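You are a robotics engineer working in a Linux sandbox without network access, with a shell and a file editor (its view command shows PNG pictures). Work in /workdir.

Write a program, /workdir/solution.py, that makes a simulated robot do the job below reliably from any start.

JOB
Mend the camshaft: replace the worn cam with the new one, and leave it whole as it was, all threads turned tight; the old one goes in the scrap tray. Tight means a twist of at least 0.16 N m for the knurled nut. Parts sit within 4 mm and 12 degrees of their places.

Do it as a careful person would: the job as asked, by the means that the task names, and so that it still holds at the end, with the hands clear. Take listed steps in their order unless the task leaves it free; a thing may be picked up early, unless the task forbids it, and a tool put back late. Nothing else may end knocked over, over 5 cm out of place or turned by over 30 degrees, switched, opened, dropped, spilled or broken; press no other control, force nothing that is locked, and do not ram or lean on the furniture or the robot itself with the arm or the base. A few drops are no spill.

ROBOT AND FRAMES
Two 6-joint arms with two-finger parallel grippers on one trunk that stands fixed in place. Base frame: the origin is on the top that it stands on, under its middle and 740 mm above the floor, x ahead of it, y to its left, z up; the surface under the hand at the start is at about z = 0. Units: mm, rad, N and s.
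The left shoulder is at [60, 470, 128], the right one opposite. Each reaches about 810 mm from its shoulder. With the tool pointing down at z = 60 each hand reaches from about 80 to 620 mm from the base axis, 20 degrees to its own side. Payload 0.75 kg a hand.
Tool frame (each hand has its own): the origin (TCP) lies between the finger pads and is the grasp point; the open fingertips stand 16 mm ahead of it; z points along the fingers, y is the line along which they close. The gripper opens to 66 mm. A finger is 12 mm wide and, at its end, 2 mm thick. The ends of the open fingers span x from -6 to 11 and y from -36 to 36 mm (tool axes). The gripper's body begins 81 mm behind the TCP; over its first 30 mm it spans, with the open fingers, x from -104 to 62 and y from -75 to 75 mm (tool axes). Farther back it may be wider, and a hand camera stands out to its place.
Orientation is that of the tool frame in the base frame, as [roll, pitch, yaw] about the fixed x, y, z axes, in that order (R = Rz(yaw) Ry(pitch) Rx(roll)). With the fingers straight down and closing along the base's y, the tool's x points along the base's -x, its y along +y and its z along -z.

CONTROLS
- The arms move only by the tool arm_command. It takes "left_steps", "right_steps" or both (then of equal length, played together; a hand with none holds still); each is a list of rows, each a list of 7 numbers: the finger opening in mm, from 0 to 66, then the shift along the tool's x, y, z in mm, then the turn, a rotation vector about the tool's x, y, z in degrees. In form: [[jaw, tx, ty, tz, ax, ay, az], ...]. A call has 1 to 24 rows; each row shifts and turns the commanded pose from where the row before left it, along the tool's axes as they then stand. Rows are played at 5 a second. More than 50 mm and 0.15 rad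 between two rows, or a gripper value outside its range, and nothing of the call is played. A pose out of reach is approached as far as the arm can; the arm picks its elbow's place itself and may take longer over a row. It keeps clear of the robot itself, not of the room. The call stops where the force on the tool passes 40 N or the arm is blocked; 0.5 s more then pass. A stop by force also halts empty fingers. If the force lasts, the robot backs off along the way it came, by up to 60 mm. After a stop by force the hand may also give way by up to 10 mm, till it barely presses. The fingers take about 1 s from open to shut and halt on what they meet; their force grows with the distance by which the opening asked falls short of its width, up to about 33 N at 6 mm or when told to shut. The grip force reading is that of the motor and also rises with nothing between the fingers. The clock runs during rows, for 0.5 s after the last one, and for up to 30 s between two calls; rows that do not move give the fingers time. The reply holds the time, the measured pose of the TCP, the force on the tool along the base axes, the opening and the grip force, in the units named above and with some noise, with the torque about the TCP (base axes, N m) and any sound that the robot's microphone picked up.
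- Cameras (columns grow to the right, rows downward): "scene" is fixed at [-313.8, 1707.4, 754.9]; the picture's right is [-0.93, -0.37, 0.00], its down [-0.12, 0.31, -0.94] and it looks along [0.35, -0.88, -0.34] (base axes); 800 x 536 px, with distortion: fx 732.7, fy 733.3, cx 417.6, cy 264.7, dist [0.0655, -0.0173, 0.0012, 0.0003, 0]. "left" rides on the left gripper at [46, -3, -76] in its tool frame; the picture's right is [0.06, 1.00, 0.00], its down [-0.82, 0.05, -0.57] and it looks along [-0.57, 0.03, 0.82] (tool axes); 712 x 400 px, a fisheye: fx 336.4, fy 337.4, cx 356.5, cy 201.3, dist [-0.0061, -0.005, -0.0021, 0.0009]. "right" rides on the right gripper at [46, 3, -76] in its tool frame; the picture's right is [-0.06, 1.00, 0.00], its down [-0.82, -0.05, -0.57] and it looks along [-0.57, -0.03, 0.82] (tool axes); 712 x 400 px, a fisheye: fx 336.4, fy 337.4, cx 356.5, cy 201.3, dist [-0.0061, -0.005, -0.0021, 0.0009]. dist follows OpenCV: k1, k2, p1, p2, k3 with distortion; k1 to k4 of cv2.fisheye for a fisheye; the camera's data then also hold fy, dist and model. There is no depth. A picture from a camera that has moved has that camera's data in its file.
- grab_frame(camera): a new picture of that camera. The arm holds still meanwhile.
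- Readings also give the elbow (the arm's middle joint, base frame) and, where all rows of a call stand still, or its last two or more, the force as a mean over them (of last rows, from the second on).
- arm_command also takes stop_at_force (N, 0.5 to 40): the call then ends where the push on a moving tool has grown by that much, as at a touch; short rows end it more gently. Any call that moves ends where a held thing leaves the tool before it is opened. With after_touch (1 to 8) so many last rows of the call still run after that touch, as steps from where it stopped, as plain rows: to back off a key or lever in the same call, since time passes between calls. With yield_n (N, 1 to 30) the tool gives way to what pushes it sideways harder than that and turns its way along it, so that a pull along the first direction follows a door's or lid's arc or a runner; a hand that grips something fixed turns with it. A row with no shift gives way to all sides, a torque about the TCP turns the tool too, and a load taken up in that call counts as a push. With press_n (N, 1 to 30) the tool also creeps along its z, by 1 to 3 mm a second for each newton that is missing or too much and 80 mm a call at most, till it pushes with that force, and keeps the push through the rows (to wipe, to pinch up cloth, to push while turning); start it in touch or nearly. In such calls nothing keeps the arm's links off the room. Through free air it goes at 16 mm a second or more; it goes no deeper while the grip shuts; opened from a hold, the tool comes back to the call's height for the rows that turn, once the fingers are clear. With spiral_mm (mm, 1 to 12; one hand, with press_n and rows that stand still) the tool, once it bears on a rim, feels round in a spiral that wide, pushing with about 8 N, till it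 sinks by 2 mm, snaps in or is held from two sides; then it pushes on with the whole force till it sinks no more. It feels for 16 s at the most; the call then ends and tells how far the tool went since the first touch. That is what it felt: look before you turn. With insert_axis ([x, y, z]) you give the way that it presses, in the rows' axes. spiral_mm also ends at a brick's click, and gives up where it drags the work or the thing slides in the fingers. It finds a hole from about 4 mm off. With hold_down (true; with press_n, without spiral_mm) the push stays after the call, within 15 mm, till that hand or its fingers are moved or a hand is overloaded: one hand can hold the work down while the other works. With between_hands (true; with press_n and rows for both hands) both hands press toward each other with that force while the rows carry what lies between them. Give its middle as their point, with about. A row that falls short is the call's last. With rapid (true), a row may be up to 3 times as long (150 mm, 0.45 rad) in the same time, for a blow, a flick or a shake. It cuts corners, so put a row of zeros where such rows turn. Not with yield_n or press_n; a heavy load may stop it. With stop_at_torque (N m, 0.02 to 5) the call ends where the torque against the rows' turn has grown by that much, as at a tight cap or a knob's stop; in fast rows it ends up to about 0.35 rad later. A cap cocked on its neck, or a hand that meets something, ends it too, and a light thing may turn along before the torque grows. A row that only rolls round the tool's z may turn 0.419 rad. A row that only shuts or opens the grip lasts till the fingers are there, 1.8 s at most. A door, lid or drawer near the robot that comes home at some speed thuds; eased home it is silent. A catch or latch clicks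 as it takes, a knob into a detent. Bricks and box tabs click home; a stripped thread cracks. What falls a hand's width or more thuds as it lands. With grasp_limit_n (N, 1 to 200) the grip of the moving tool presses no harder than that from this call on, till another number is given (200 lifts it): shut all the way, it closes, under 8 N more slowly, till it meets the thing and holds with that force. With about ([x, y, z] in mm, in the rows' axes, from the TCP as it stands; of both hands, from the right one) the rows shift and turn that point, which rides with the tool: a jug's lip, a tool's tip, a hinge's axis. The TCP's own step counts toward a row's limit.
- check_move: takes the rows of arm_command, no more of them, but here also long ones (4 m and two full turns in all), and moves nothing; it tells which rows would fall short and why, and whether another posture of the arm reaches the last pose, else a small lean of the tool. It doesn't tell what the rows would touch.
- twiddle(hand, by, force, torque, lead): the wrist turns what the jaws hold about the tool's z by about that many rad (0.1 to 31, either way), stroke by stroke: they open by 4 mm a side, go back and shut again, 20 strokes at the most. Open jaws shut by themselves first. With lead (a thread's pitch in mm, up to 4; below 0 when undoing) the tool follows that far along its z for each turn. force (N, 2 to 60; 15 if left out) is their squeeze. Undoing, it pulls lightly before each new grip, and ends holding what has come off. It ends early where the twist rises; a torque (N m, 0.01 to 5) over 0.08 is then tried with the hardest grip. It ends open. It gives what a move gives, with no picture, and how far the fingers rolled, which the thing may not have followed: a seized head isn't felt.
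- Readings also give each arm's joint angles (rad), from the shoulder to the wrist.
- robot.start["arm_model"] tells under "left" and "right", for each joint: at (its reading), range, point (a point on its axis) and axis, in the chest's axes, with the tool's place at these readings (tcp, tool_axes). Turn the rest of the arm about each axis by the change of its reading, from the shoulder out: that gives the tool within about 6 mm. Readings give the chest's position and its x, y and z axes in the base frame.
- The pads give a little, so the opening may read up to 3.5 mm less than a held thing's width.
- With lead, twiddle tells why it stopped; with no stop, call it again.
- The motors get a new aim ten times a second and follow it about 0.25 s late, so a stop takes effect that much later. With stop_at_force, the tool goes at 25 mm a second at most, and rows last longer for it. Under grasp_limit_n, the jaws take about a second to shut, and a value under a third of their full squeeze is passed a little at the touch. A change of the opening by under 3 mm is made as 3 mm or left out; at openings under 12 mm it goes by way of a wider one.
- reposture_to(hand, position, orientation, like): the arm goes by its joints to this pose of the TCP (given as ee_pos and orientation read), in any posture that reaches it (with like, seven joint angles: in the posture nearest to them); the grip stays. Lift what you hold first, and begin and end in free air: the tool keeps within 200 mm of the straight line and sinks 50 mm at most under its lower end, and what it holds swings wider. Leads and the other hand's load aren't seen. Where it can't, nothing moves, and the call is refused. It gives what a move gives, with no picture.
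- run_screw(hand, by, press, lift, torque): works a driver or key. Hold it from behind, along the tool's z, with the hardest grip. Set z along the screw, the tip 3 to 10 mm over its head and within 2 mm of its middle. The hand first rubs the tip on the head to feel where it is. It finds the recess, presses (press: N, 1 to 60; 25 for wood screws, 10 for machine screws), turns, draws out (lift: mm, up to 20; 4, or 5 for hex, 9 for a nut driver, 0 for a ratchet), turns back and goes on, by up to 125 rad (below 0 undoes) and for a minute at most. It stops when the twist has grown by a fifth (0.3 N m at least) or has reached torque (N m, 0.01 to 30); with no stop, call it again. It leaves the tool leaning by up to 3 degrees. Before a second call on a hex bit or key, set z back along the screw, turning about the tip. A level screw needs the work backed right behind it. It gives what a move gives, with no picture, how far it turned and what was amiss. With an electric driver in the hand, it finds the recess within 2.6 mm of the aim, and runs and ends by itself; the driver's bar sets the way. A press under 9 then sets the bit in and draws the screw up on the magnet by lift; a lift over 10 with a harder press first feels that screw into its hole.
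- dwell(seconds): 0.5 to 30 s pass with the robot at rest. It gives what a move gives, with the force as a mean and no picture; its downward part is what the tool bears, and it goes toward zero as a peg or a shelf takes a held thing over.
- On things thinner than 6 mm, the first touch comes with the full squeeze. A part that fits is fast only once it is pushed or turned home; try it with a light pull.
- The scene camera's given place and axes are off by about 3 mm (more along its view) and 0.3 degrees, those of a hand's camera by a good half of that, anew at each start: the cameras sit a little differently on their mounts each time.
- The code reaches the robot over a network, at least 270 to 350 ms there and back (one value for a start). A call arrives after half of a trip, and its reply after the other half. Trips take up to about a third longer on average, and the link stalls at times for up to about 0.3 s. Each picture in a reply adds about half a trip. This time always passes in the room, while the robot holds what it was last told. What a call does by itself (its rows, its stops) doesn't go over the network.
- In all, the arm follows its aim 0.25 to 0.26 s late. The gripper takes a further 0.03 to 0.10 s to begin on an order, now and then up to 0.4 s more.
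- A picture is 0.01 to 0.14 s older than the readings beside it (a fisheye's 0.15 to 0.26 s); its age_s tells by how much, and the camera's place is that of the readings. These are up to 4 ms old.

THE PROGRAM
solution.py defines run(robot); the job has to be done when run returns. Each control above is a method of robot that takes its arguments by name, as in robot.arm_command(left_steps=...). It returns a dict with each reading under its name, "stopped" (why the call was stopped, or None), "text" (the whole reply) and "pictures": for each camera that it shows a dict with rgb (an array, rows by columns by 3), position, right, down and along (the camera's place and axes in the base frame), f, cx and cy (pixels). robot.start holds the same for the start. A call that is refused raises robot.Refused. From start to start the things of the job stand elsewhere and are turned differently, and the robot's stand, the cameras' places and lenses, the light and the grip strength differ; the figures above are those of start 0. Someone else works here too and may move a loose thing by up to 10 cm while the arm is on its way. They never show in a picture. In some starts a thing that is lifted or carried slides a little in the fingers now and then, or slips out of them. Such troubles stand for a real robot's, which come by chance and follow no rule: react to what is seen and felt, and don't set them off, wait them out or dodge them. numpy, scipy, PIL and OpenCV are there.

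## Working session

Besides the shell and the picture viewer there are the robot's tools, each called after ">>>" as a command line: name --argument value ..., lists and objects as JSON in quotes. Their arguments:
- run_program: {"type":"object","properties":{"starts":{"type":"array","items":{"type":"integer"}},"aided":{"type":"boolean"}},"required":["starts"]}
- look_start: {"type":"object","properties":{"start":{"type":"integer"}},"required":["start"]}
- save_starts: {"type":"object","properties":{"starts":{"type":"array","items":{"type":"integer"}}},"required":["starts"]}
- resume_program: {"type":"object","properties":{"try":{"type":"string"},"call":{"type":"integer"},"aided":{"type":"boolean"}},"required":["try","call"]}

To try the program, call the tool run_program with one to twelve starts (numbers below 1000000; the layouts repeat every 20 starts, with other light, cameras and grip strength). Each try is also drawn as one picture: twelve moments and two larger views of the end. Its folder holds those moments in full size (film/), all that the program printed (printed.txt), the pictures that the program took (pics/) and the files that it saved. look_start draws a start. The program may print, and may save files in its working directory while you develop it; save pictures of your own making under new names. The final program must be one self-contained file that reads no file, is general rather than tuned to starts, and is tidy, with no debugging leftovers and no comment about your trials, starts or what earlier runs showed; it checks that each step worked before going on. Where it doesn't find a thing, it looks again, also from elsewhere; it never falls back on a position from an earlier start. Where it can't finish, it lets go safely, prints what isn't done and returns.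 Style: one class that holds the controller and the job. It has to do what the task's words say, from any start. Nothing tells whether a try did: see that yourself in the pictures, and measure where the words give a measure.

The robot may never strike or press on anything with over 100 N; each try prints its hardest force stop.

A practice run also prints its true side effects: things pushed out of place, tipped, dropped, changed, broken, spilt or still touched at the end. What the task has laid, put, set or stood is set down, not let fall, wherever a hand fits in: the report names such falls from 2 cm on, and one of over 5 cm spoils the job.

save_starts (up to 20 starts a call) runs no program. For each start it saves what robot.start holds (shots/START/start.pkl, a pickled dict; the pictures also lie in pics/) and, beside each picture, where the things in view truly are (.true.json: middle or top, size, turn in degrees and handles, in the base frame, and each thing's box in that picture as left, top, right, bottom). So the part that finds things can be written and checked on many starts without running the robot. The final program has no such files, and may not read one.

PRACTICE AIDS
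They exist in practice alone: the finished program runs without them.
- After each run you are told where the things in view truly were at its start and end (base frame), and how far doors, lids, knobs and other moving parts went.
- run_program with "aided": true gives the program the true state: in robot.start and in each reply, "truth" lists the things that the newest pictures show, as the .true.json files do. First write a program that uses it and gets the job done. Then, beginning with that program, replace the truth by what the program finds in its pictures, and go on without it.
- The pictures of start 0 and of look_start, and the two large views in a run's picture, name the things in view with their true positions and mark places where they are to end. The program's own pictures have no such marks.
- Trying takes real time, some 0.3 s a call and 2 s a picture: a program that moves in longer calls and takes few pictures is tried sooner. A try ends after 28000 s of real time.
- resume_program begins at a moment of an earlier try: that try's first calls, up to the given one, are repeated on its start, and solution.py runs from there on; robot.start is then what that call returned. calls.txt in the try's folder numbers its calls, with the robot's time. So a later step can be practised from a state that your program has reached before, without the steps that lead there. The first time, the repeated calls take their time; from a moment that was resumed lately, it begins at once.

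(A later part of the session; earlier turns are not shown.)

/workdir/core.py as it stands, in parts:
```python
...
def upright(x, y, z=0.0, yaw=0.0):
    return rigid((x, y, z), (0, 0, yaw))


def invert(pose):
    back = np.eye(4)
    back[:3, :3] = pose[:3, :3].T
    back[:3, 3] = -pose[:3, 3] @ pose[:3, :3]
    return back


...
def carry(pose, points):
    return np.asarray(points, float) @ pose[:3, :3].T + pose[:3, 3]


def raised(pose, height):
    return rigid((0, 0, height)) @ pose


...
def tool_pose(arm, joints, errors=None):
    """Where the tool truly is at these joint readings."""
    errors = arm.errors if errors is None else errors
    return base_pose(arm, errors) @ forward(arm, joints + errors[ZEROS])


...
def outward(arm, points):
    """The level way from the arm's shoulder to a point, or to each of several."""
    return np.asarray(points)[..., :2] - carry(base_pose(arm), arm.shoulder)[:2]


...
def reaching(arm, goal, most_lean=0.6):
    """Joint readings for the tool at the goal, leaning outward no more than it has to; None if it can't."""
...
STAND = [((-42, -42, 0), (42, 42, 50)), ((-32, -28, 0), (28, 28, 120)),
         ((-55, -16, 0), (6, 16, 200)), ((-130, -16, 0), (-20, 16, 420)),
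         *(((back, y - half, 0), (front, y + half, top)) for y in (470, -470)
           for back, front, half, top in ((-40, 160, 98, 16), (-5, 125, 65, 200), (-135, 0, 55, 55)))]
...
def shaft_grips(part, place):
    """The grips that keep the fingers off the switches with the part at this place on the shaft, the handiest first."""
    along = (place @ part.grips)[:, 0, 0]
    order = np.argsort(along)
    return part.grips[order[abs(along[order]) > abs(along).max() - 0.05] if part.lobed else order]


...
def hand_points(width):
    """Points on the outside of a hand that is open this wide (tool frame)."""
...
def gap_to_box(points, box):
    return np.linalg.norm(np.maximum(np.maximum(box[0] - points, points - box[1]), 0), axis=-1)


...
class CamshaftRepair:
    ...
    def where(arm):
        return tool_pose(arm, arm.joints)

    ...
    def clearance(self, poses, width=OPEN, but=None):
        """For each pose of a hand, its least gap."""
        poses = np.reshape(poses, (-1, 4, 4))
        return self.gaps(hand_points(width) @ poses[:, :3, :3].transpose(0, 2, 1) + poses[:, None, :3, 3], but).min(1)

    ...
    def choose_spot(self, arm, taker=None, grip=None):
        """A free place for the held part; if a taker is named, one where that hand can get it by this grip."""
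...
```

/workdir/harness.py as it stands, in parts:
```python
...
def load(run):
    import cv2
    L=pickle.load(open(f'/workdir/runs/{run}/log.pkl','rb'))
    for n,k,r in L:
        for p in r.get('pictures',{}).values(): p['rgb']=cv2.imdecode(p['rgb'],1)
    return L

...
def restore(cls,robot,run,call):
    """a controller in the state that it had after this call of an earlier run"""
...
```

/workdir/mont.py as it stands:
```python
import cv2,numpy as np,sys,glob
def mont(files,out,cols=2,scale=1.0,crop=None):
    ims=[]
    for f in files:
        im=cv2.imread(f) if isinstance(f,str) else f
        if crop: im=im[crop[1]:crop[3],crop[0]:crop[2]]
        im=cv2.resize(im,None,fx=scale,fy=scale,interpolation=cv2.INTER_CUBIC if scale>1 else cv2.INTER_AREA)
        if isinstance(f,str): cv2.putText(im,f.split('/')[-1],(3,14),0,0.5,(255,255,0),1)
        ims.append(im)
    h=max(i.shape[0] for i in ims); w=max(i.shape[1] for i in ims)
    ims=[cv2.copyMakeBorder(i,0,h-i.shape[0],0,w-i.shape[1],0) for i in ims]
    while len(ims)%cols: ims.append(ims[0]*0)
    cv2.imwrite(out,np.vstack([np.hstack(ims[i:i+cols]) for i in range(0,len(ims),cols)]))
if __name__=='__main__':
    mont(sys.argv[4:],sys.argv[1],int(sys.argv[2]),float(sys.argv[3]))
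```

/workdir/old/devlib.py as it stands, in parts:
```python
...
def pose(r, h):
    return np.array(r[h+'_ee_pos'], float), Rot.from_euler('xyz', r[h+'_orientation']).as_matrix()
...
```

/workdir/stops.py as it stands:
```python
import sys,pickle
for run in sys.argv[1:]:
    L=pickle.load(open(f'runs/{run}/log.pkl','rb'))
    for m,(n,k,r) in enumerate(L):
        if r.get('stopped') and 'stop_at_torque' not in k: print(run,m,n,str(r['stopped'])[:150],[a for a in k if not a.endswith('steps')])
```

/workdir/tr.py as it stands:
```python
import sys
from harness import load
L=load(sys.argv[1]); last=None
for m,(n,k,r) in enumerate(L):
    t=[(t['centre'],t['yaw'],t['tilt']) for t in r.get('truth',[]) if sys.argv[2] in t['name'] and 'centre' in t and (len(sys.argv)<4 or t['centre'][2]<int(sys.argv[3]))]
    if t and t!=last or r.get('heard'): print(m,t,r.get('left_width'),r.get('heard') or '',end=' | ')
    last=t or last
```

>>> run_program --starts '[5514,6214,6301,6404,6508,6609,6712,6813,6915,7016,7118,7203]' --aided true

```text
start 5514: the program ran to its end; ended at 452 s after 231 calls; force stops 0; side effects: cs cam red is still touched; picture: runs/039_start5514/film.png
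truly, at the start (base frame, mm): blue cam middle [141.0, 40.0, 65.0], turned -90.0 degrees; cam spacer middle [145.0, 40.0, 76.0], turned -90.0 degrees; white cam middle [147.0, 43.0, 86.0], turned 150.0 degrees; cam spacer middle [145.0, 40.0, 97.0], turned -90.0 degrees; new cam middle [4.0, -112.0, 6.0], turned -58.0 degrees; cam spacer middle [145.0, 40.0, 117.0], turned -90.0 degrees; green cam middle [143.0, 43.0, 128.0], turned -150.0 degrees; cam spacer middle [145.0, 40.0, 138.0], turned -90.0 degrees; yellow cam middle [143.0, 37.0, 149.0], turned -30.0 degrees; knurled nut middle [145.0, 40.0, 165.0], turned -90.0 degrees; worn cam middle [147.0, 37.0, 107.0], turned 30.0 degrees; scrap tray top [257.0, -194.0, 4.0], turned -90.0 degrees; cam switch housing middle [157.0, 40.0, 85.0], turned -90.0 degrees; scrap tray middle [257.0, -194.0, 18.0], turned -90.0 degrees; timing chart middle [370.0, 327.0, 133.0], turned -94.0 degrees
truly, at the end (base frame, mm): blue cam middle [141.0, 40.0, 65.0], turned -90.0 degrees; cam spacer middle [145.0, 40.0, 76.0], turned -90.0 degrees; white cam middle [147.0, 43.0, 86.0], turned 150.0 degrees; new cam middle [32.0, -88.0, 56.0], turned -90.0 degrees; cam spacer middle [-67.0, 296.0, 5.0], turned 179.0 degrees; green cam middle [-47.0, 208.0, 6.0], turned 120.0 degrees; cam spacer middle [25.0, 236.0, 5.0], turned -150.0 degrees; yellow cam middle [128.0, 284.0, 6.0], turned -150.0 degrees; worn cam middle [261.0, -199.0, 10.0], turned 61.0 degrees; scrap tray top [257.0, -194.0, 4.0], turned -90.0 degrees; cam switch housing middle [157.0, 40.0, 85.0], turned -90.0 degrees; scrap tray middle [257.0, -194.0, 18.0], turned -90.0 degrees; timing chart middle [370.0, 327.0, 133.0], turned -94.0 degrees
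Stopped: something is in the way of the right arm. Not done: fit the new cam, put back the lower spacer, put back the green cam, put back the upper spacer, put back the yellow cam, tighten the nut.
The hands could not be taken away: something is in the way of the right arm.

start 6214: the program ran to its end; ended at 450 s after 228 calls; force stops 0; side effects: cs cam red is still touched; picture: runs/039_start6214/film.png
truly, at the start (base frame, mm): blue cam middle [141.0, 40.0, 65.0], turned -90.0 degrees; cam spacer middle [145.0, 40.0, 76.0], turned -90.0 degrees; white cam middle [147.0, 44.0, 86.0], turned 150.0 degrees; cam spacer middle [145.0, 40.0, 97.0], turned -90.0 degrees; new cam middle [4.0, -112.0, 6.0], turned -58.0 degrees; cam spacer middle [145.0, 40.0, 117.0], turned -90.0 degrees; green cam middle [143.0, 44.0, 128.0], turned -150.0 degrees; cam spacer middle [145.0, 40.0, 138.0], turned -90.0 degrees; yellow cam middle [143.0, 37.0, 149.0], turned -30.0 degrees; knurled nut middle [145.0, 40.0, 165.0], turned -90.0 degrees; worn cam middle [147.0, 37.0, 107.0], turned 30.0 degrees; scrap tray top [257.0, -194.0, 4.0], turned -90.0 degrees; cam switch housing middle [157.0, 40.0, 85.0], turned -90.0 degrees; scrap tray middle [257.0, -194.0, 18.0], turned -90.0 degrees; timing chart middle [370.0, 328.0, 133.0], turned -94.0 degrees
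truly, at the end (base frame, mm): blue cam middle [141.0, 40.0, 65.0], turned -90.0 degrees; cam spacer middle [145.0, 40.0, 76.0], turned -90.0 degrees; white cam middle [147.0, 44.0, 86.0], turned 150.0 degrees; new cam middle [31.0, -89.0, 56.0], turned -89.0 degrees; cam spacer middle [-65.0, 297.0, 5.0], turned 180.0 degrees; green cam middle [-47.0, 206.0, 6.0], turned 121.0 degrees; cam spacer middle [25.0, 235.0, 5.0], turned -150.0 degrees; yellow cam middle [130.0, 283.0, 6.0], turned -150.0 degrees; knurled nut middle [102.0, 207.0, 9.0], turned 112.0 degrees; worn cam middle [260.0, -198.0, 10.0], turned 61.0 degrees; scrap tray top [257.0, -194.0, 4.0], turned -90.0 degrees; cam switch housing middle [157.0, 40.0, 85.0], turned -90.0 degrees; scrap tray middle [257.0, -194.0, 18.0], turned -90.0 degrees; timing chart middle [370.0, 328.0, 133.0], turned -94.0 degrees
Stopped: something is in the way of the right arm. Not done: fit the new cam, put back the lower spacer, put back the green cam, put back the upper spacer, put back the yellow cam, tighten the nut.
The hands could not be taken away: something is in the way of the right arm.

start 6301: the program ran to its end; ended at 827 s after 430 calls; force stops 0; side effects: none; picture: runs/039_start6301/film.png
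truly, at the start (base frame, mm): blue cam middle [141.0, 40.0, 65.0], turned -90.0 degrees; cam spacer middle [145.0, 40.0, 76.0], turned -90.0 degrees; white cam middle [147.0, 44.0, 86.0], turned 150.0 degrees; cam spacer middle [145.0, 40.0, 97.0], turned -90.0 degrees; new cam middle [182.0, -136.0, 6.0], turned -77.0 degrees; green cam middle [143.0, 44.0, 128.0], turned -150.0 degrees; cam spacer middle [145.0, 40.0, 138.0], turned -90.0 degrees; yellow cam middle [143.0, 37.0, 149.0], turned -30.0 degrees; knurled nut middle [145.0, 40.0, 165.0], turned -90.0 degrees; worn cam middle [147.0, 37.0, 107.0], turned 30.0 degrees; scrap tray top [199.0, -305.0, 4.0], turned -102.0 degrees; timing chart middle [407.0, 348.0, 133.0], turned -92.0 degrees; scrap tray middle [199.0, -305.0, 18.0], turned -102.0 degrees; cam switch housing middle [157.0, 40.0, 85.0], turned -90.0 degrees
truly, at the end (base frame, mm): blue cam middle [141.0, 40.0, 65.0], turned -90.0 degrees; cam spacer middle [145.0, 40.0, 76.0], turned -90.0 degrees; white cam middle [147.0, 44.0, 86.0], turned 150.0 degrees; cam spacer middle [145.0, 40.0, 97.0], turned -90.0 degrees; new cam middle [147.0, 37.0, 107.0], turned 31.0 degrees; green cam middle [143.0, 44.0, 128.0], turned -150.0 degrees; yellow cam middle [143.0, 37.0, 149.0], turned -31.0 degrees; knurled nut middle [145.0, 40.0, 163.0], turned -69.0 degrees; worn cam middle [203.0, -307.0, 10.0], turned 82.0 degrees; scrap tray top [199.0, -305.0, 4.0], turned -102.0 degrees; timing chart middle [407.0, 348.0, 133.0], turned -92.0 degrees; scrap tray middle [199.0, -305.0, 18.0], turned -102.0 degrees

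start 6404: the program ran to its end; ended at 827 s after 426 calls; force stops 0; side effects: none; picture: runs/039_start6404/film.png
truly, at the start (base frame, mm): blue cam middle [191.0, 90.0, 65.0], turned -90.0 degrees; cam spacer middle [195.0, 90.0, 76.0], turned -90.0 degrees; white cam middle [197.0, 93.0, 86.0], turned 150.0 degrees; cam spacer middle [195.0, 90.0, 97.0], turned -90.0 degrees; new cam middle [40.0, -146.0, 6.0], turned -8.0 degrees; cam spacer middle [195.0, 90.0, 117.0], turned -90.0 degrees; green cam middle [193.0, 93.0, 128.0], turned -150.0 degrees; cam spacer middle [195.0, 90.0, 138.0], turned -90.0 degrees; yellow cam middle [193.0, 87.0, 149.0], turned -30.0 degrees; knurled nut middle [195.0, 90.0, 165.0], turned -90.0 degrees; worn cam middle [197.0, 87.0, 107.0], turned 30.0 degrees; scrap tray top [370.0, -232.0, 4.0], turned -75.0 degrees; cam switch housing middle [207.0, 90.0, 85.0], turned -90.0 degrees; timing chart middle [437.0, 343.0, 133.0], turned -92.0 degrees; scrap tray middle [370.0, -232.0, 18.0], turned -75.0 degrees
truly, at the end (base frame, mm): blue cam middle [191.0, 90.0, 65.0], turned -90.0 degrees; cam spacer middle [195.0, 90.0, 76.0], turned -90.0 degrees; white cam middle [197.0, 94.0, 86.0], turned 150.0 degrees; cam spacer middle [195.0, 90.0, 97.0], turned -90.0 degrees; new cam middle [197.0, 87.0, 107.0], turned 31.0 degrees; cam spacer middle [194.0, 91.0, 117.0], turned -90.0 degrees; green cam middle [193.0, 94.0, 128.0], turned -150.0 degrees; cam spacer middle [194.0, 90.0, 138.0], turned -89.0 degrees; yellow cam middle [193.0, 87.0, 149.0], turned -31.0 degrees; knurled nut middle [195.0, 90.0, 165.0], turned -29.0 degrees; worn cam middle [376.0, -232.0, 10.0], turned 101.0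 degrees; timing chart middle [437.0, 343.0, 133.0], turned -92.0 degrees; scrap tray middle [370.0, -232.0, 18.0], turned -75.0 degrees

start 6508: the program ran to its end; ended at 832 s after 430 calls; force stops 0; side effects: none; picture: runs/039_start6508/film.png
truly, at the start (base frame, mm): blue cam middle [141.0, 40.0, 65.0], turned -90.0 degrees; cam spacer middle [145.0, 40.0, 76.0], turned -90.0 degrees; white cam middle [147.0, 43.0, 86.0], turned 150.0 degrees; cam spacer middle [145.0, 40.0, 97.0], turned -90.0 degrees; new cam middle [142.0, -124.0, 6.0], turned 80.0 degrees; cam spacer middle [145.0, 40.0, 117.0], turned -90.0 degrees; green cam middle [143.0, 43.0, 128.0], turned -150.0 degrees; cam spacer middle [145.0, 40.0, 138.0], turned -90.0 degrees; yellow cam middle [143.0, 37.0, 149.0], turned -30.0 degrees; knurled nut middle [145.0, 40.0, 165.0], turned -90.0 degrees; worn cam middle [147.0, 37.0, 107.0], turned 30.0 degrees; scrap tray top [312.0, -246.0, 4.0], turned -88.0 degrees; timing chart middle [293.0, 411.0, 133.0], turned -93.0 degrees; scrap tray middle [312.0, -246.0, 18.0], turned -88.0 degrees; cam switch housing middle [157.0, 40.0, 85.0], turned -90.0 degrees
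truly, at the end (base frame, mm): blue cam middle [141.0, 40.0, 65.0], turned -90.0 degrees; cam spacer middle [145.0, 40.0, 76.0], turned -90.0 degrees; white cam middle [147.0, 43.0, 86.0], turned 150.0 degrees; cam spacer middle [145.0, 40.0, 97.0], turned -90.0 degrees; new cam middle [147.0, 37.0, 107.0], turned 31.0 degrees; cam spacer middle [145.0, 40.0, 117.0], turned -90.0 degrees; green cam middle [143.0, 43.0, 128.0], turned -150.0 degrees; cam spacer middle [145.0, 40.0, 138.0], turned -98.0 degrees; yellow cam middle [143.0, 37.0, 149.0], turned -31.0 degrees; knurled nut middle [145.0, 40.0, 165.0], turned -160.0 degrees; timing chart middle [293.0, 411.0, 133.0], turned -93.0 degrees; scrap tray middle [312.0, -246.0, 18.0], turned -88.0 degrees

start 6609: the program ran to its end; ended at 795 s after 423 calls; force stops 0; side effects: none; picture: runs/039_start6609/film.png
truly, at the start (base frame, mm): blue cam middle [291.0, 90.0, 65.0], turned -90.0 degrees; cam spacer middle [295.0, 90.0, 76.0], turned -90.0 degrees; white cam middle [297.0, 94.0, 86.0], turned 150.0 degrees; cam spacer middle [295.0, 90.0, 97.0], turned -90.0 degrees; new cam middle [95.0, -140.0, 6.0], turned 40.0 degrees; cam spacer middle [295.0, 90.0, 117.0], turned -90.0 degrees; green cam middle [293.0, 94.0, 128.0], turned -150.0 degrees; yellow cam middle [293.0, 87.0, 149.0], turned -30.0 degrees; knurled nut middle [295.0, 90.0, 165.0], turned -90.0 degrees; worn cam middle [297.0, 87.0, 107.0], turned 30.0 degrees; scrap tray top [349.0, -173.0, 4.0], turned -79.0 degrees; cam switch housing middle [307.0, 90.0, 85.0], turned -90.0 degrees; scrap tray middle [349.0, -173.0, 18.0], turned -79.0 degrees; timing chart middle [497.0, 413.0, 133.0], turned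 -93.0 degrees
truly, at the end (base frame, mm): blue cam middle [290.0, 91.0, 65.0], turned -90.0 degrees; cam spacer middle [294.0, 91.0, 76.0], turned -90.0 degrees; white cam middle [296.0, 94.0, 86.0], turned 150.0 degrees; cam spacer middle [294.0, 91.0, 97.0], turned -90.0 degrees; new cam middle [296.0, 88.0, 107.0], turned 30.0 degrees; cam spacer middle [294.0, 92.0, 117.0], turned -91.0 degrees; green cam middle [292.0, 94.0, 128.0], turned -150.0 degrees; yellow cam middle [292.0, 88.0, 149.0], turned -31.0 degrees; knurled nut middle [294.0, 91.0, 165.0], turned -44.0 degrees; worn cam middle [356.0, -173.0, 10.0], turned 130.0 degrees; scrap tray top [349.0, -175.0, 4.0], turned -79.0 degrees; timing chart middle [497.0, 413.0, 133.0], turned -93.0 degrees; scrap tray middle [349.0, -175.0, 18.0], turned -79.0 degrees

start 6712: the program ran to its end; ended at 725 s after 381 calls; force stops 0; side effects: none; picture: runs/039_start6712/film.png
truly, at the start (base frame, mm): blue cam middle [191.0, 90.0, 65.0], turned -90.0 degrees; white cam middle [197.0, 94.0, 86.0], turned 150.0 degrees; new cam middle [149.0, -64.0, 6.0], turned -11.0 degrees; green cam middle [193.0, 94.0, 128.0], turned -150.0 degrees; yellow cam middle [193.0, 87.0, 149.0], turned -30.0 degrees; knurled nut middle [195.0, 90.0, 165.0], turned -90.0 degrees; worn cam middle [197.0, 87.0, 107.0], turned 30.0 degrees; scrap tray top [211.0, -241.0, 4.0], turned -78.0 degrees; timing chart middle [462.0, 318.0, 133.0], turned -87.0 degrees; cam switch housing middle [207.0, 90.0, 85.0], turned -90.0 degrees; scrap tray middle [211.0, -241.0, 18.0], turned -78.0 degrees
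truly, at the end (base frame, mm): blue cam middle [191.0, 90.0, 65.0], turned -90.0 degrees; white cam middle [197.0, 93.0, 86.0], turned 150.0 degrees; new cam middle [197.0, 87.0, 107.0], turned 31.0 degrees; green cam middle [193.0, 93.0, 128.0], turned -150.0 degrees; yellow cam middle [193.0, 86.0, 149.0], turned -31.0 degrees; knurled nut middle [195.0, 90.0, 165.0], turned -159.0 degrees; worn cam middle [215.0, -241.0, 10.0], turned 101.0 degrees; scrap tray top [211.0, -241.0, 4.0], turned -78.0 degrees; timing chart middle [462.0, 318.0, 133.0], turned -87.0 degrees; scrap tray middle [211.0, -241.0, 18.0], turned -78.0 degrees

start 6813: the program ran to its end; ended at 838 s after 472 calls; force stops 0; side effects: none; picture: runs/039_start6813/film.png
truly, at the start (base frame, mm): blue cam middle [341.0, 40.0, 65.0], turned -90.0 degrees; white cam middle [347.0, 43.0, 86.0], turned 150.0 degrees; new cam middle [369.0, -116.0, 6.0], turned 146.0 degrees; green cam middle [343.0, 43.0, 128.0], turned -150.0 degrees; yellow cam middle [343.0, 37.0, 149.0], turned -30.0 degrees; knurled nut middle [345.0, 40.0, 165.0], turned -90.0 degrees; worn cam middle [347.0, 37.0, 107.0], turned 30.0 degrees; scrap tray top [174.0, -131.0, 4.0], turned -126.0 degrees; cam switch housing middle [357.0, 40.0, 85.0], turned -90.0 degrees; scrap tray middle [174.0, -131.0, 18.0], turned -126.0 degrees
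truly, at the end (base frame, mm): blue cam middle [342.0, 37.0, 65.0], turned -90.0 degrees; white cam middle [348.0, 41.0, 86.0], turned 150.0 degrees; new cam middle [348.0, 34.0, 107.0], turned 31.0 degrees; cam spacer middle [346.0, 37.0, 117.0], turned -64.0 degrees; green cam middle [344.0, 41.0, 128.0], turned -148.0 degrees; yellow cam middle [344.0, 34.0, 149.0], turned -30.0 degrees; knurled nut middle [346.0, 37.0, 165.0], turned -160.0 degrees; worn cam middle [174.0, -127.0, 10.0], turned 172.0 degrees; scrap tray top [174.0, -131.0, 4.0], turned -126.0 degrees

start 6915: the program ran to its end; ended at 745 s after 401 calls; force stops 0; side effects: none; picture: runs/039_start6915/film.png
truly, at the start (base frame, mm): blue cam middle [291.0, 90.0, 65.0], turned -90.0 degrees; cam spacer middle [295.0, 90.0, 76.0], turned -90.0 degrees; white cam middle [297.0, 94.0, 86.0], turned 150.0 degrees; cam spacer middle [295.0, 90.0, 97.0], turned -90.0 degrees; new cam middle [152.0, 2.0, 6.0], turned 76.0 degrees; cam spacer middle [295.0, 90.0, 117.0], turned -90.0 degrees; green cam middle [293.0, 94.0, 128.0], turned -150.0 degrees; cam spacer middle [295.0, 90.0, 138.0], turned -90.0 degrees; yellow cam middle [293.0, 87.0, 149.0], turned -30.0 degrees; knurled nut middle [295.0, 90.0, 165.0], turned -90.0 degrees; worn cam middle [297.0, 87.0, 107.0], turned 30.0 degrees; scrap tray top [435.0, -153.0, 4.0], turned -77.0 degrees; cam switch housing middle [307.0, 90.0, 85.0], turned -90.0 degrees; scrap tray middle [435.0, -153.0, 18.0], turned -77.0 degrees; timing chart middle [538.0, 328.0, 133.0], turned -91.0 degrees
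truly, at the end (base frame, mm): blue cam middle [291.0, 90.0, 65.0], turned -90.0 degrees; cam spacer middle [295.0, 90.0, 76.0], turned -90.0 degrees; white cam middle [297.0, 94.0, 86.0], turned 150.0 degrees; cam spacer middle [295.0, 90.0, 97.0], turned -90.0 degrees; new cam middle [297.0, 87.0, 107.0], turned 31.0 degrees; cam spacer middle [294.0, 91.0, 117.0], turned -90.0 degrees; green cam middle [293.0, 94.0, 128.0], turned -150.0 degrees; cam spacer middle [294.0, 91.0, 138.0], turned -120.0 degrees; yellow cam middle [293.0, 87.0, 149.0], turned -31.0 degrees; knurled nut middle [295.0, 90.0, 165.0], turned -168.0 degrees; worn cam middle [436.0, -158.0, 10.0], turned -50.0 degrees; timing chart middle [538.0, 328.0, 133.0], turned -91.0 degrees

start 7016: the program ran to its end; ended at 792 s after 420 calls; force stops 0; side effects: none; picture: runs/039_start7016/film.png
truly, at the start (base frame, mm): blue cam middle [291.0, 90.0, 65.0], turned -90.0 degrees; cam spacer middle [295.0, 90.0, 76.0], turned -90.0 degrees; white cam middle [297.0, 93.0, 86.0], turned 150.0 degrees; cam spacer middle [295.0, 90.0, 97.0], turned -90.0 degrees; new cam middle [116.0, -27.0, 6.0], turned -82.0 degrees; cam spacer middle [295.0, 90.0, 117.0], turned -90.0 degrees; green cam middle [293.0, 93.0, 128.0], turned -150.0 degrees; cam spacer middle [295.0, 90.0, 138.0], turned -90.0 degrees; yellow cam middle [293.0, 87.0, 149.0], turned -30.0 degrees; knurled nut middle [295.0, 90.0, 165.0], turned -90.0 degrees; worn cam middle [297.0, 87.0, 107.0], turned 30.0 degrees; scrap tray top [353.0, -261.0, 4.0], turned -123.0 degrees; cam switch housing middle [307.0, 90.0, 85.0], turned -90.0 degrees; scrap tray middle [353.0, -261.0, 18.0], turned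 -123.0 degrees; timing chart middle [478.0, 441.0, 133.0], turned -74.0 degrees
truly, at the end (base frame, mm): blue cam middle [291.0, 90.0, 65.0], turned -90.0 degrees; cam spacer middle [295.0, 90.0, 76.0], turned -90.0 degrees; white cam middle [297.0, 93.0, 86.0], turned 150.0 degrees; cam spacer middle [295.0, 90.0, 97.0], turned -90.0 degrees; new cam middle [297.0, 87.0, 107.0], turned 30.0 degrees; cam spacer middle [295.0, 90.0, 117.0], turned -90.0 degrees; green cam middle [293.0, 93.0, 128.0], turned -149.0 degrees; cam spacer middle [295.0, 91.0, 138.0], turned -89.0 degrees; yellow cam middle [293.0, 86.0, 149.0], turned -31.0 degrees; knurled nut middle [295.0, 90.0, 165.0], turned -161.0 degrees; worn cam middle [358.0, -263.0, 10.0], turned 86.0 degrees; scrap tray top [353.0, -261.0, 4.0], turned -123.0 degrees; timing chart middle [478.0, 441.0, 133.0], turned -74.0 degrees; scrap tray middle [353.0, -261.0, 18.0], turned -123.0 degrees

start 7118: the program ran to its end; ended at 806 s after 439 calls; force stops 0; side effects: none; picture: runs/039_start7118/film.png
truly, at the start (base frame, mm): blue cam middle [191.0, 90.0, 65.0], turned -90.0 degrees; cam spacer middle [195.0, 90.0, 76.0], turned -90.0 degrees; white cam middle [197.0, 93.0, 86.0], turned 150.0 degrees; cam spacer middle [195.0, 90.0, 97.0], turned -90.0 degrees; new cam middle [319.0, -61.0, 6.0], turned 25.0 degrees; cam spacer middle [195.0, 90.0, 117.0], turned -90.0 degrees; green cam middle [193.0, 93.0, 128.0], turned -150.0 degrees; cam spacer middle [195.0, 90.0, 138.0], turned -90.0 degrees; yellow cam middle [193.0, 87.0, 149.0], turned -30.0 degrees; knurled nut middle [195.0, 90.0, 165.0], turned -90.0 degrees; worn cam middle [197.0, 87.0, 107.0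], turned 30.0 degrees; scrap tray top [117.0, -141.0, 4.0], turned -89.0 degrees; cam switch housing middle [207.0, 90.0, 85.0], turned -90.0 degrees; timing chart middle [403.0, 458.0, 133.0], turned -81.0 degrees
truly, at the end (base frame, mm): blue cam middle [191.0, 90.0, 65.0], turned -90.0 degrees; cam spacer middle [195.0, 90.0, 76.0], turned -90.0 degrees; white cam middle [197.0, 94.0, 86.0], turned 150.0 degrees; cam spacer middle [195.0, 90.0, 97.0], turned -90.0 degrees; new cam middle [197.0, 87.0, 107.0], turned 31.0 degrees; cam spacer middle [195.0, 91.0, 118.0], turned -90.0 degrees; green cam middle [193.0, 94.0, 128.0], turned -150.0 degrees; cam spacer middle [195.0, 90.0, 139.0], turned -121.0 degrees; yellow cam middle [193.0, 87.0, 149.0], turned -31.0 degrees; knurled nut middle [195.0, 90.0, 163.0], turned 151.0 degrees; worn cam middle [117.0, -142.0, 10.0], turned -90.0 degrees; scrap tray top [117.0, -141.0, 4.0], turned -89.0 degrees; timing chart middle [403.0, 458.0, 133.0], turned -81.0 degrees

start 7203: the program ran to its end; ended at 799 s after 417 calls; force stops 0; side effects: none; picture: runs/039_start7203/film.png
truly, at the start (base frame, mm): blue cam middle [141.0, 90.0, 65.0], turned -90.0 degrees; white cam middle [147.0, 93.0, 86.0], turned 150.0 degrees; cam spacer middle [145.0, 90.0, 97.0], turned -90.0 degrees; new cam middle [208.0, -44.0, 6.0], turned -105.0 degrees; cam spacer middle [145.0, 90.0, 117.0], turned -90.0 degrees; green cam middle [143.0, 93.0, 128.0], turned -150.0 degrees; cam spacer middle [145.0, 90.0, 138.0], turned -90.0 degrees; yellow cam middle [143.0, 87.0, 149.0], turned -30.0 degrees; knurled nut middle [145.0, 90.0, 165.0], turned -90.0 degrees; worn cam middle [147.0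, 87.0, 107.0], turned 30.0 degrees; scrap tray top [155.0, -231.0, 4.0], turned -22.0 degrees; cam switch housing middle [157.0, 90.0, 85.0], turned -90.0 degrees; timing chart middle [365.0, 450.0, 133.0], turned -99.0 degrees; scrap tray middle [155.0, -231.0, 18.0], turned -22.0 degrees
truly, at the end (base frame, mm): blue cam middle [141.0, 90.0, 65.0], turned -90.0 degrees; cam spacer middle [145.0, 90.0, 76.0], turned -90.0 degrees; white cam middle [147.0, 94.0, 86.0], turned 150.0 degrees; cam spacer middle [145.0, 90.0, 97.0], turned -90.0 degrees; new cam middle [147.0, 86.0, 107.0], turned 30.0 degrees; cam spacer middle [145.0, 90.0, 118.0], turned -91.0 degrees; green cam middle [143.0, 93.0, 128.0], turned -150.0 degrees; cam spacer middle [144.0, 90.0, 139.0], turned -90.0 degrees; yellow cam middle [143.0, 86.0, 149.0], turned -31.0 degrees; knurled nut middle [145.0, 90.0, 163.0], turned 157.0 degrees; worn cam middle [159.0, -226.0, 10.0], turned 131.0 degrees; scrap tray top [155.0, -231.0, 4.0], turned -22.0 degrees; timing chart middle [365.0, 450.0, 133.0], turned -99.0 degrees; scrap tray middle [155.0, -231.0, 18.0], turned -22.0 degrees
```

```bash
cd /workdir; awk '/renew new/{f=1} f{print}' runs/039_start5514/out.txt | cut -c1-260 | head -40; python3 stops.py 039_start5514 039_start6214;  python3 tr.py 039_start6508 'worn cam'; python3 - <<'E'
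import pickle
L=pickle.load(open('runs/039_start5514/log.pkl','rb'))
for m in range(216,224):
    n,k,r=L[m]; print(m,n,{a:(len(b) if a.endswith('steps') else b) for a,b in k.items()}); print('   ',' | '.join(l for l in r['text'].split('\n') if not l.startswith(('left','chest')))[:900])
E
```

```text
#212 415s renew new cam
#212 415s   mount new cam
#212 415s     fetch left new cam arr
#212       choose_grip left new cam arr ->  right tilt 0 False
#212 415s       pick right new cam (2 -1 17.5 -30)
#212         travel right (-120 -149 96.5 -178) -> None [ 0.1 -0.6 -0.8][0.1 0.  0.1]
#215         sight views new cam (-138 -149 -1.0 -148) 30 -> True  fit 72 0.96 [-1.8  1.3  1.1][ 0.1 -0.  -0.1](-137 -149 0.1 -148)
#215         slide right (-139 -149 36.6 -178) 120 -> True [-1.7  0.2 -0.4][-0.   0.   0.2] F[0 1 3]
#216         slide right (-139 -149 17.6 -178) 50 -> True [-1.3  1.1  0.3][0.1 0.1 0.2] F[0 2 3]
#217         grasp right new cam (2 -1 17.5 -30) -> True w 44.9
#219         slide right (-139 -149 57.6 -178) -> True [-0.5  0.6  1.1][ 0.   0.1 -0.2] F[ 0  0 -6]
#220 432s       set_down right left (2 1 17.5 30)
#220         choose_spot right left (2 1 17.5 30) -> (195 -60 0.0 -60) 
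Stopped: something is in the way of the right arm. Not done: fit the new cam, put back the lower spacer, put back the green cam, put back the upper spacer, put back the yellow cam, tighten the nut.
#226 442s let_go 
#226 442s   set_down right
#226     choose_spot right None None -> (195 -45 0.0 30) 
The hands could not be taken away: something is in the way of the right arm.
0 [([147.0, 37.0, 107.0], 30.0, 0)] 65.9  | 179 [([147.0, 36.0, 107.0], 30.0, 0)] 44.7  | 180 [([146.0, 36.0, 195.0], 29.0, 0)] 44.7  | 181 [([343.0, 6.0, 155.0], 60.0, 1)] 44.7  | 182 [([343.0, 6.0, 103.0], 59.0, 0)] 44.7  | 183 [([344.0, 6.0, 103.0], 59.0, 0)] 44.7  | 185 [([343.0, 8.0, 18.0], 61.0, 0)] 44.7  | 186 [([344.0, 8.0, 6.0], 61.0, 0)] 44.7  | 197 [([344.0, 7.0, 6.0], 61.0, 0)] 58.8  | 198 [([343.0, 6.0, 40.0], 62.0, 6)] 58.8  | 199 [([343.0, 5.0, 53.0], 62.0, 6)] 58.8  | 200 [([195.0, -118.0, 216.0], 102.0, 6)] 58.8  | 201 [([195.0, -119.0, 216.0], 102.0, 6)] None  | 202 [([316.0, -248.0, 79.0], 61.0, 1)] 58.8  | 203 [([317.0, -249.0, 21.0], 60.0, 1)] 58.8  | 204 [([316.0, -248.0, 10.0], 61.0, 1)] 58.8  | 206 [([316.0, -248.0, 10.0], 61.0, 0)] 58.8  | 216 arm_command {'right_steps': 4}
    time: 427.2 | right_ee_pos: [15.7, -119.2, 18.8] | right_orientation: [3.114, -0.04, 0.075] | right_contact_force: [0.2, 1.7, 2.7] | right_torque: [-0.21, 0.05, -0.05] | right_width: 65.8 | right_finger_force: 0.0 | right_joint angles: [1.717, 0.229, 0.0, 2.019, -0.049, 0.925, -1.47] | right_elbow: [42.0, -345.0, 407.0] | right joints allow a turn about the tool's z of: [1.047, -1.571]
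217 arm_command {'right_steps': 1}
    time: 428.3 | right_ee_pos: [15.7, -119.2, 18.2] | right_orientation: [3.114, -0.04, 0.075] | right_contact_force: [-0.3, 3.4, -0.3] | right_torque: [-0.12, -0.01, 0.01] | right_width: 65.8 | right_finger_force: 0.1 | right_joint angles: [1.717, 0.23, 0.0, 2.021, -0.049, 0.922, -1.468] | right_elbow: [40.9, -345.0, 406.0] | right joints allow a turn about the tool's z of: [1.047, -1.571]
218 arm_command {'right_steps': 1}
    time: 430.4 | right_ee_pos: [15.6, -119.1, 18.2] | right_orientation: [3.115, -0.04, 0.075] | right_contact_force: [0.1, 5.4, 0.2] | right_mean force: [-0.44, 4.84, -0.18] | right_torque: [-0.21, -0.03, -0.02] | right_width: 44.9 | right_finger_force: 32.9 | right_joint angles: [1.719, 0.23, 0.0, 2.021, -0.049, 0.92, -1.468] | right_elbow: [40.9, -345.0, 407.0] | right joints allow a turn about the tool's z of: [1.047, -1.571]
219 arm_command {'right_steps': 6}
    time: 432.4 | right_ee_pos: [17.0, -118.7, 57.9] | right_orientation: [3.112, -0.042, 0.077] | right_contact_force: [0.3, -0.1, -5.6] | right_torque: [0.19, -0.01, 0.03] | right_width: 44.9 | right_finger_force: 33.2 | right_joint angles: [1.716, 0.155, 0.0, 1.97, -0.045, 1.049, -1.48] | right_elbow: [45.0, -366.1, 415.0] | right joints allow a turn about the tool's z of: [0.873, -1.571]
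220 arm_command {'right_steps': 24}
    time: 435.3 | right_ee_pos: [43.7, -93.3, 66.7] | right_orientation: [3.131, -0.052, -0.464] | right_contact_force: [-0.1, -6.9, -0.2] | right_torque: [-0.04, -0.07, 0.05] | right_width: 44.9 | right_finger_force: 32.8 | right_joint angles: [1.635, 0.208, 0.0, 1.859, -0.045, 1.11, -1.023] | right_elbow: [52.2, -349.9, 409.1] | right hand out of reach, approached as far as the arm can: row 5 (row 5: the arm would meet the robot's body; short by 4.0 mm and 0.052 rad) | right joints allow a turn about the tool's z of: [0.0, -1.92]
221 reposture_to {'hand': 'right', 'position': [44.14537681456838, -89.92505208005429, 73.80144809001885], 'orientation': [-3.1341140073962013, -0.041429799353536634, -0.4638859713497454], 'like': [1.6358266811254827, 0.20823238187386886, 0.0, 1.8600913847762492, -0.044903893810754776, 1.1093157111218368, -1.0215398986552047]}
    time: 436.4 | right_ee_pos: [43.7, -92.9, 66.8] | right_orientation: [3.133, -0.052, -0.464] | right_contact_force: [-0.1, 2.2, -0.7] | right_torque: [-0.16, -0.06, 0.0] | right_width: 44.9 | right_finger_force: 32.7 | right_joint angles: [1.635, 0.208, 0.0, 1.859, -0.045, 1.108, -1.023] | right_elbow: [52.2, -349.9, 409.1]
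222 arm_command {'right_steps': 24}
    time: 438.3 | right_ee_pos: [44.1, -92.9, 66.9] | right_orientation: [3.134, -0.054, -0.478] | right_contact_force: [0.3, -4.2, -1.2] | right_torque: [0.21, 0.06, -0.03] | right_width: 44.9 | right_finger_force: 33.2 | right_joint angles: [1.635, 0.208, 0.0, 1.859, -0.049, 1.108, -1.007] | right_elbow: [52.2, -349.9, 409.1] | right hand out of reach, approached as far as the arm can: row 1 (row 1: the arm would meet the robot's body; short by 5.0 mm and 0.052 rad) | right joints allow a turn about the tool's z of: [0.0, -1.92]
223 reposture_to {'hand': 'right', 'position': [44.545245704678194, -89.52964221663359, 74.01416648951417], 'orientation': [-3.1312593790070244, -0.04317246783725448, -0.4779128765499454], 'like': [1.6361558540347385, 0.20845737026302474, 0.0, 1.8590653831799318, -0.04797582106190184, 1.1092152444050922, -1.0058771656491312]}
    time: 439.4 | right_ee_pos: [44.1, -92.8, 67.0] | right_orientation: [3.134, -0.054, -0.48] | right_contact_force: [-0.6, -1.4, -1.2] | right_torque: [0.17, 0.03, -0.04] | right_width: 44.9 | right_finger_force: 32.9 | right_joint angles: [1.635, 0.208, 0.0, 1.859, -0.049, 1.11, -1.005] | right_elbow: [52.2, -349.9, 409.1]
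```

```bash
cd /workdir; cat > t17.py <<'E'
from dbg import *
from harness import load,restore
run='039_start5514'; L=load(run)
class R: start=L[0][2]
j=restore(CamshaftRepair,R,run,219); arm=j.right
place=j.choose_spot(arm,j.left,shaft_grips(j.new,j.new.seat)[0]); goal=raised(place,100)@invert(arm.grip)
here=j.where(arm); print('start gap',j.clearance(here), [j.clearance(raised(here,h))[0].round() for h in range(0,300,30)])
for inward,height in itertools.product((0,0.2,0.4),(0,70,120,170,215,250,300,330)):
    stops = [reaching(arm, raised(pose, max(height - pose[2, 3], 0))) for pose in (here, goal)]
    if height <= here[2, 3] + 5: stops[0] = arm.joints
    if inward and stops[0] is not None and stops[1] is not None:
        middle = tool_pose(arm, np.mean(stops, axis=0))
        stops.insert(1, reaching(arm, upright(*(-inward * outward(arm, middle[:3, 3]))) @ middle))
    if any(stop is None for stop in stops): continue
    path = np.array([tool_pose(arm, joints) for leg in zip(stops, stops[1:]) for joints in np.linspace(*leg, 25)])
    print(inward,height,j.clearance(path)[:25].round().astype(int))
j=restore(CamshaftRepair,R,run,221); print('blocked gap',j.clearance(j.where(j.right)))
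P=carry(invert(j.stand.place)@j.where(j.right),hand_points(66)); g=np.min([gap_to_box(P,b) for b in STAND],0); i=np.argsort(g)[:5]; print(P[i],g[i],hand_points(66)[i])
E
python3 t17.py; grep -l "robot's body" runs/*/log.pkl 2>/dev/null | head -20
```

```text
start gap [172.28] [np.float64(172.0), np.float64(195.0), np.float64(219.0), np.float64(244.0), np.float64(271.0), np.float64(290.0), np.float64(311.0), np.float64(330.0), np.float64(348.0), np.float64(368.0)]
0 0 [172 163 152 142 131 122 112 104  95  88  81  75  70  67  65  66  68  70  74  70  67  65  58  48  41]
0 70 [172 163 152 142 131 122 112 104  95  88  81  75  70  67  65  66  68  70  74  70  67  65  58  48  41]
0 120 [172 163 152 142 132 122 113 104  96  88  82  76  71  68  66  66  68  71  74  71  67  65  59  49  42]
0 170 [172 165 156 147 139 131 123 116 109 103  97  92  87  82  79  77  76  76  77  78  75  73  71  67  64]
0 215 [172 166 159 152 146 140 134 128 123 118 113 109 105 101  98  96  94  93  92  93  90  85  81  78  75]
0 250 [172 168 162 157 152 147 142 138 134 131 127 124 121 118 116 114 112 111 110 110 111 112 109 106 101]
0 300 [172 170 166 163 160 157 155 153 151 149 148 146 145 143 142 141 140 140 139 139 139 139 135 131 127]
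0 330 [177 175 173 170 169 167 166 165 164 163 162 162 161 160 160 159 159 158 158 156 152 148 144 140 132]
0.2 0 [172 169 166 162 158 154 150 147 144 141 138 135 133 130 128 126 125 124 123 123 124 124 125 127 128]
0.2 70 [172 169 166 162 158 154 150 147 144 141 138 135 133 130 128 126 125 124 123 123 124 124 125 127 128]
0.2 120 [172 170 166 162 158 154 151 147 144 141 138 136 133 131 129 127 126 125 124 124 124 125 126 127 128]
0.2 170 [172 170 168 164 161 159 156 153 151 148 146 144 142 141 139 138 137 136 135 135 135 136 137 138 138]
0.2 215 [172 171 169 167 165 163 161 159 158 156 154 153 152 151 150 149 148 148 148 148 148 149 150 150 151]
0.2 250 [172 172 171 169 168 167 166 164 163 163 162 161 160 160 159 159 159 159 160 160 161 162 162 163 163]
0.2 300 [172 173 173 173 172 172 172 172 172 172 172 172 172 173 173 174 175 176 177 178 179 180 181 182 183]
0.2 330 [177 178 178 179 179 179 180 180 181 181 182 182 183 184 185 186 187 188 190 191 193 194 195 196 197]
0.4 0 [172 172 170 168 167 165 164 163 162 161 160 161 161 162 163 164 165 166 167 169 164 157 150 143 137]
0.4 70 [172 172 170 168 167 165 164 163 162 161 160 161 161 162 163 164 165 166 167 169 164 157 150 143 137]
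0.4 120 [172 172 170 169 167 165 164 163 162 161 161 161 162 163 164 165 165 167 168 170 164 157 151 144 137]
0.4 170 [172 173 172 171 170 170 169 169 168 168 169 169 170 172 173 174 175 176 177 178 172 166 160 154 148]
0.4 215 [172 174 174 174 174 174 174 175 175 176 177 178 180 181 183 184 185 186 188 185 180 174 169 163 158]
0.4 250 [172 174 175 176 177 178 179 180 181 182 184 186 188 190 192 193 195 196 195 190 185 179 174 169 164]
0.4 300 [172 176 178 180 182 184 186 188 190 192 195 197 200 203 205 207 209 207 202 198 193 188 184 179 175]
0.4 330 [177 181 183 186 189 191 193 196 199 201 204 208 211 214 216 218 218 214 209 205 201 196 192 187 183]
blocked gap [172.28]
[[ 227.73 -104.44  444.54]
 [ 232.47 -256.58  395.07]
 [ 234.01 -102.72  401.46]
 [ 280.   -233.68  343.18]
 [ 282.8  -226.61  331.41]] [264.19 267.64 268.41 271.8  272.01] [[  75.     77.   -115.  ]
 [  68.    -77.    -72.  ]
 [  68.     77.    -72.  ]
 [  19.8   -55.8   -20.  ]
 [  16.87  -49.2    -8.  ]]
runs/016_start28/log.pkl
runs/033_start45/log.pkl
runs/039_start5514/log.pkl
runs/039_start6214/log.pkl
```

View /workdir/runs/039_start5514/film.png

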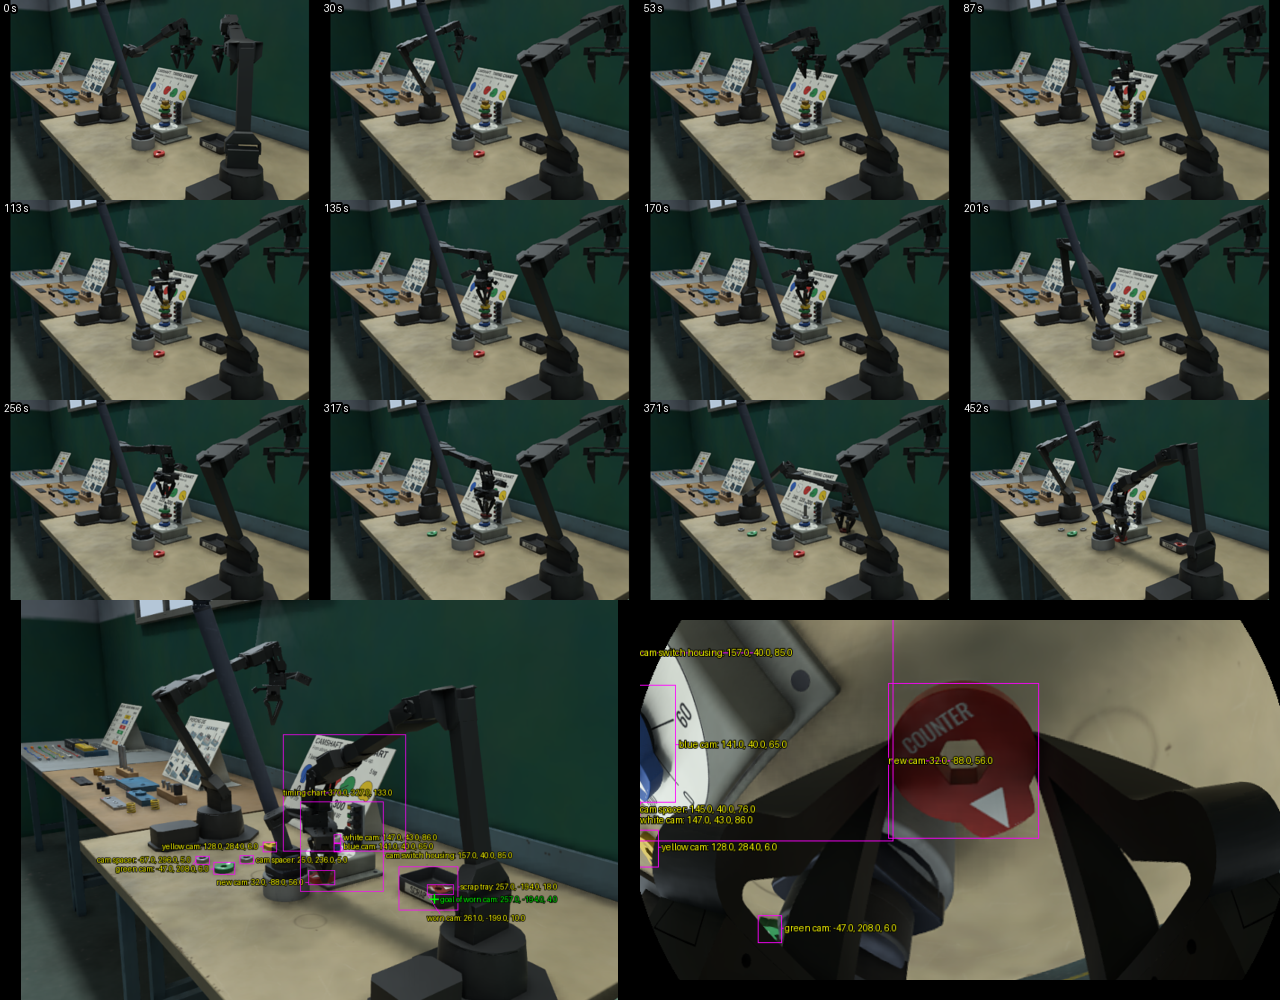

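```bash
cd /workdir; sed -i "s/^class R: start=L\[0\]\[2\]/class R: start=L[219][2]/; s/^j=restore(CamshaftRepair,R,run,221)/R.start=L[221][2]; j=restore(CamshaftRepair,R,run,221)/" t17.py; python3 t17.py | cut -c1-200;  python3 - <<'E'
import pickle
for run in ('016_start28','033_start45'):
  L=pickle.load(open(f'runs/{run}/log.pkl','rb'))
  for m,(n,k,r) in enumerate(L):
    if "robot's body" in r.get('text',''): print(run,m,' | '.join(l for l in r['text'].split('\n') if 'ee_pos' in l or 'orient' in l or 'body' in l))
E
```

```text
start gap [9.51] [np.float64(10.0), np.float64(19.0), np.float64(19.0), np.float64(19.0), np.float64(19.0), np.float64(19.0), np.float64(19.0), np.float64(19.0), np.float64(19.0), np.float64(19.0)]
0 0 [10  0  0  0  0  0  0  0  0  0  0  0  0  0  0  0  0  0 14 22 24 26 29 31 41]
0 70 [11  0  0  0  0  0  0  0  0  0  0  0  0  0  0  0  0  0 16 25 25 27 30 31 41]
0 120 [19  0  0  0  0  0  0  2 16 30 30 18  0  0  0  0  0  0 18 34 27 28 37 34 42]
0 170 [19  0  0  0  0  0  0 14 38 50 37 17  6  0  0  9  8  7 21 42 29 33 41 48 64]
0 215 [19  0  0  0  0  0  0 14 41 58 56 46 43 43 43 44 53 55 57 56 43 45 52 60 75]
0 250 [ 19   0   0   0   0   0   0  13  41  58  68  67  68  76  76  77  83  89  84  77  80  82  87  92 101]
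0 300 [ 19   0   0   0   0   0   0  12  40  58  69  70  70  79  99 123 121 112 106 101 102 107 113 120 127]
0 330 [ 19   0   0   0   0   0   0   9  39  59  70  72  72  82 101 125 132 123 118 114 115 119 125 131 132]
0.2 0 [10  7  0  0  0  0  0  0  0  0  2  8  2  4  0  0  8 15 15 14 12  3  5  0  0]
0.2 70 [11 10  0  0  0  0  0  0  0  0  3  8  3  5  0  0  8 16 16 15 13  4  5  0  0]
0.2 120 [19 10  0  0  0  0  0  0  0  0  4  8  4  6  3  0  7 22 33 33 33 30 30 30 31]
0.2 170 [19 10  0  0  0  0  0  6 11 12 18 15 14 13  5 18 33 48 62 72 77 80 83 83 84]
0.2 215 [ 19  10   0   0   0   0   0   6  11  12  19  16  14  14   6  18  33  48  62  72  82  91  96 100 102]
0.2 250 [ 19  10   1   0   0   0   0   8  11  14  21  18  18  17   9  18  33  48  61  73  84  92  98 103 106]
0.2 300 [ 19  11   1   0   0   0   0  10  12  17  22  21  22  20  13  18  32  48  61  74  85  94 101 107 110]
0.2 330 [ 19  11   2   0   0   0   0  12  12  19  23  23  24  22  16  19  32  48  61  75  85  95 104 109 112]
0.4 0 [10 11  7  2  0  0  0  3 10 21 29 33 40 43 47 49 46 46 49 55 64 76 75 74 73]
0.4 70 [11 13  7  2  0  0  0  3 11 21 30 39 43 44 51 49 47 46 52 62 71 81 78 79 79]
0.4 120 [19 14  8  2  0  0  0  3 12 22 31 40 44 49 52 51 48 48 53 63 75 88 85 87 92]
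0.4 170 [ 19  14   7   2   0   0  11  18  31  37  46  51  54  56  57  53  54  60  71  83  94 106 115 116 115]
0.4 215 [ 19  14   8   2   0   0  11  18  31  38  46  52  55  57  58  54  55  61  71  84  98 113 127 139 141]
0.4 250 [ 19  14   8   3   0   0  12  19  32  39  48  54  57  60  61  57  58  64  73  85  99 115 129 142 153]
0.4 300 [ 19  14   9   4   0   0  12  21  33  42  51  57  61  64  65  62  63  68  77  88 102 117 132 146 157]
0.4 330 [ 19  15   9   4   1   0  12  22  33  43  53  58  63  67  67  65  66  71  79  91 104 119 134 148 160]
blocked gap [0.]
[[-44.83 -11.36 138.3 ]
 [-32.22  10.99 138.29]
 [-10.57  -1.21 138.32]
 [ 11.08 -13.42 138.35]
 [  2.04  21.14 138.31]] [0.   0.   0.   5.08 5.14] [[-106.    -25.67  -72.  ]
 [-106.    -51.33  -72.  ]
 [ -81.14  -51.33  -72.  ]
 [ -56.29  -51.33  -72.  ]
 [ -81.14  -77.    -72.  ]]
016_start28 131 left_ee_pos: [-16.2, 82.2, 167.5] | left_orientation: [-3.105, 0.028, 1.527] | left hand out of reach, approached as far as the arm can: row 14 (row 14: the arm would meet the robot's body; short by 14.0 mm and 0.14 rad) | right_ee_pos: [252.1, -476.7, 329.6] | right_orientation: [-3.128, -0.047, -2.623]
016_start28 133 left_ee_pos: [-15.4, 82.2, 167.5] | left_orientation: [-3.105, 0.028, 1.518] | left hand out of reach, approached as far as the arm can: row 1 (row 1: the arm would meet the robot's body; short by 6.0 mm and 0.052 rad) | right_ee_pos: [252.1, -476.7, 329.6] | right_orientation: [-3.128, -0.047, -2.623]
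016_start28 135 left_ee_pos: [-14.5, 82.2, 167.8] | left_orientation: [-3.105, 0.028, 1.51] | left hand out of reach, approached as far as the arm can: row 1 (row 1: the arm would meet the robot's body; short by 6.0 mm and 0.052 rad) | right_ee_pos: [252.1, -476.7, 329.6] | right_orientation: [-3.128, -0.047, -2.623]
033_start45 260 left_ee_pos: [-10.7, -151.9, 108.4] | left_orientation: [3.089, 0.279, 1.358] | left hand out of reach, approached as far as the arm can: row 11 (row 11: the arm would meet the robot's body; short by 15.0 mm and 0.017 rad) | right_ee_pos: [269.0, -476.4, 329.2] | right_orientation: [-3.082, 0.019, -2.613]
```

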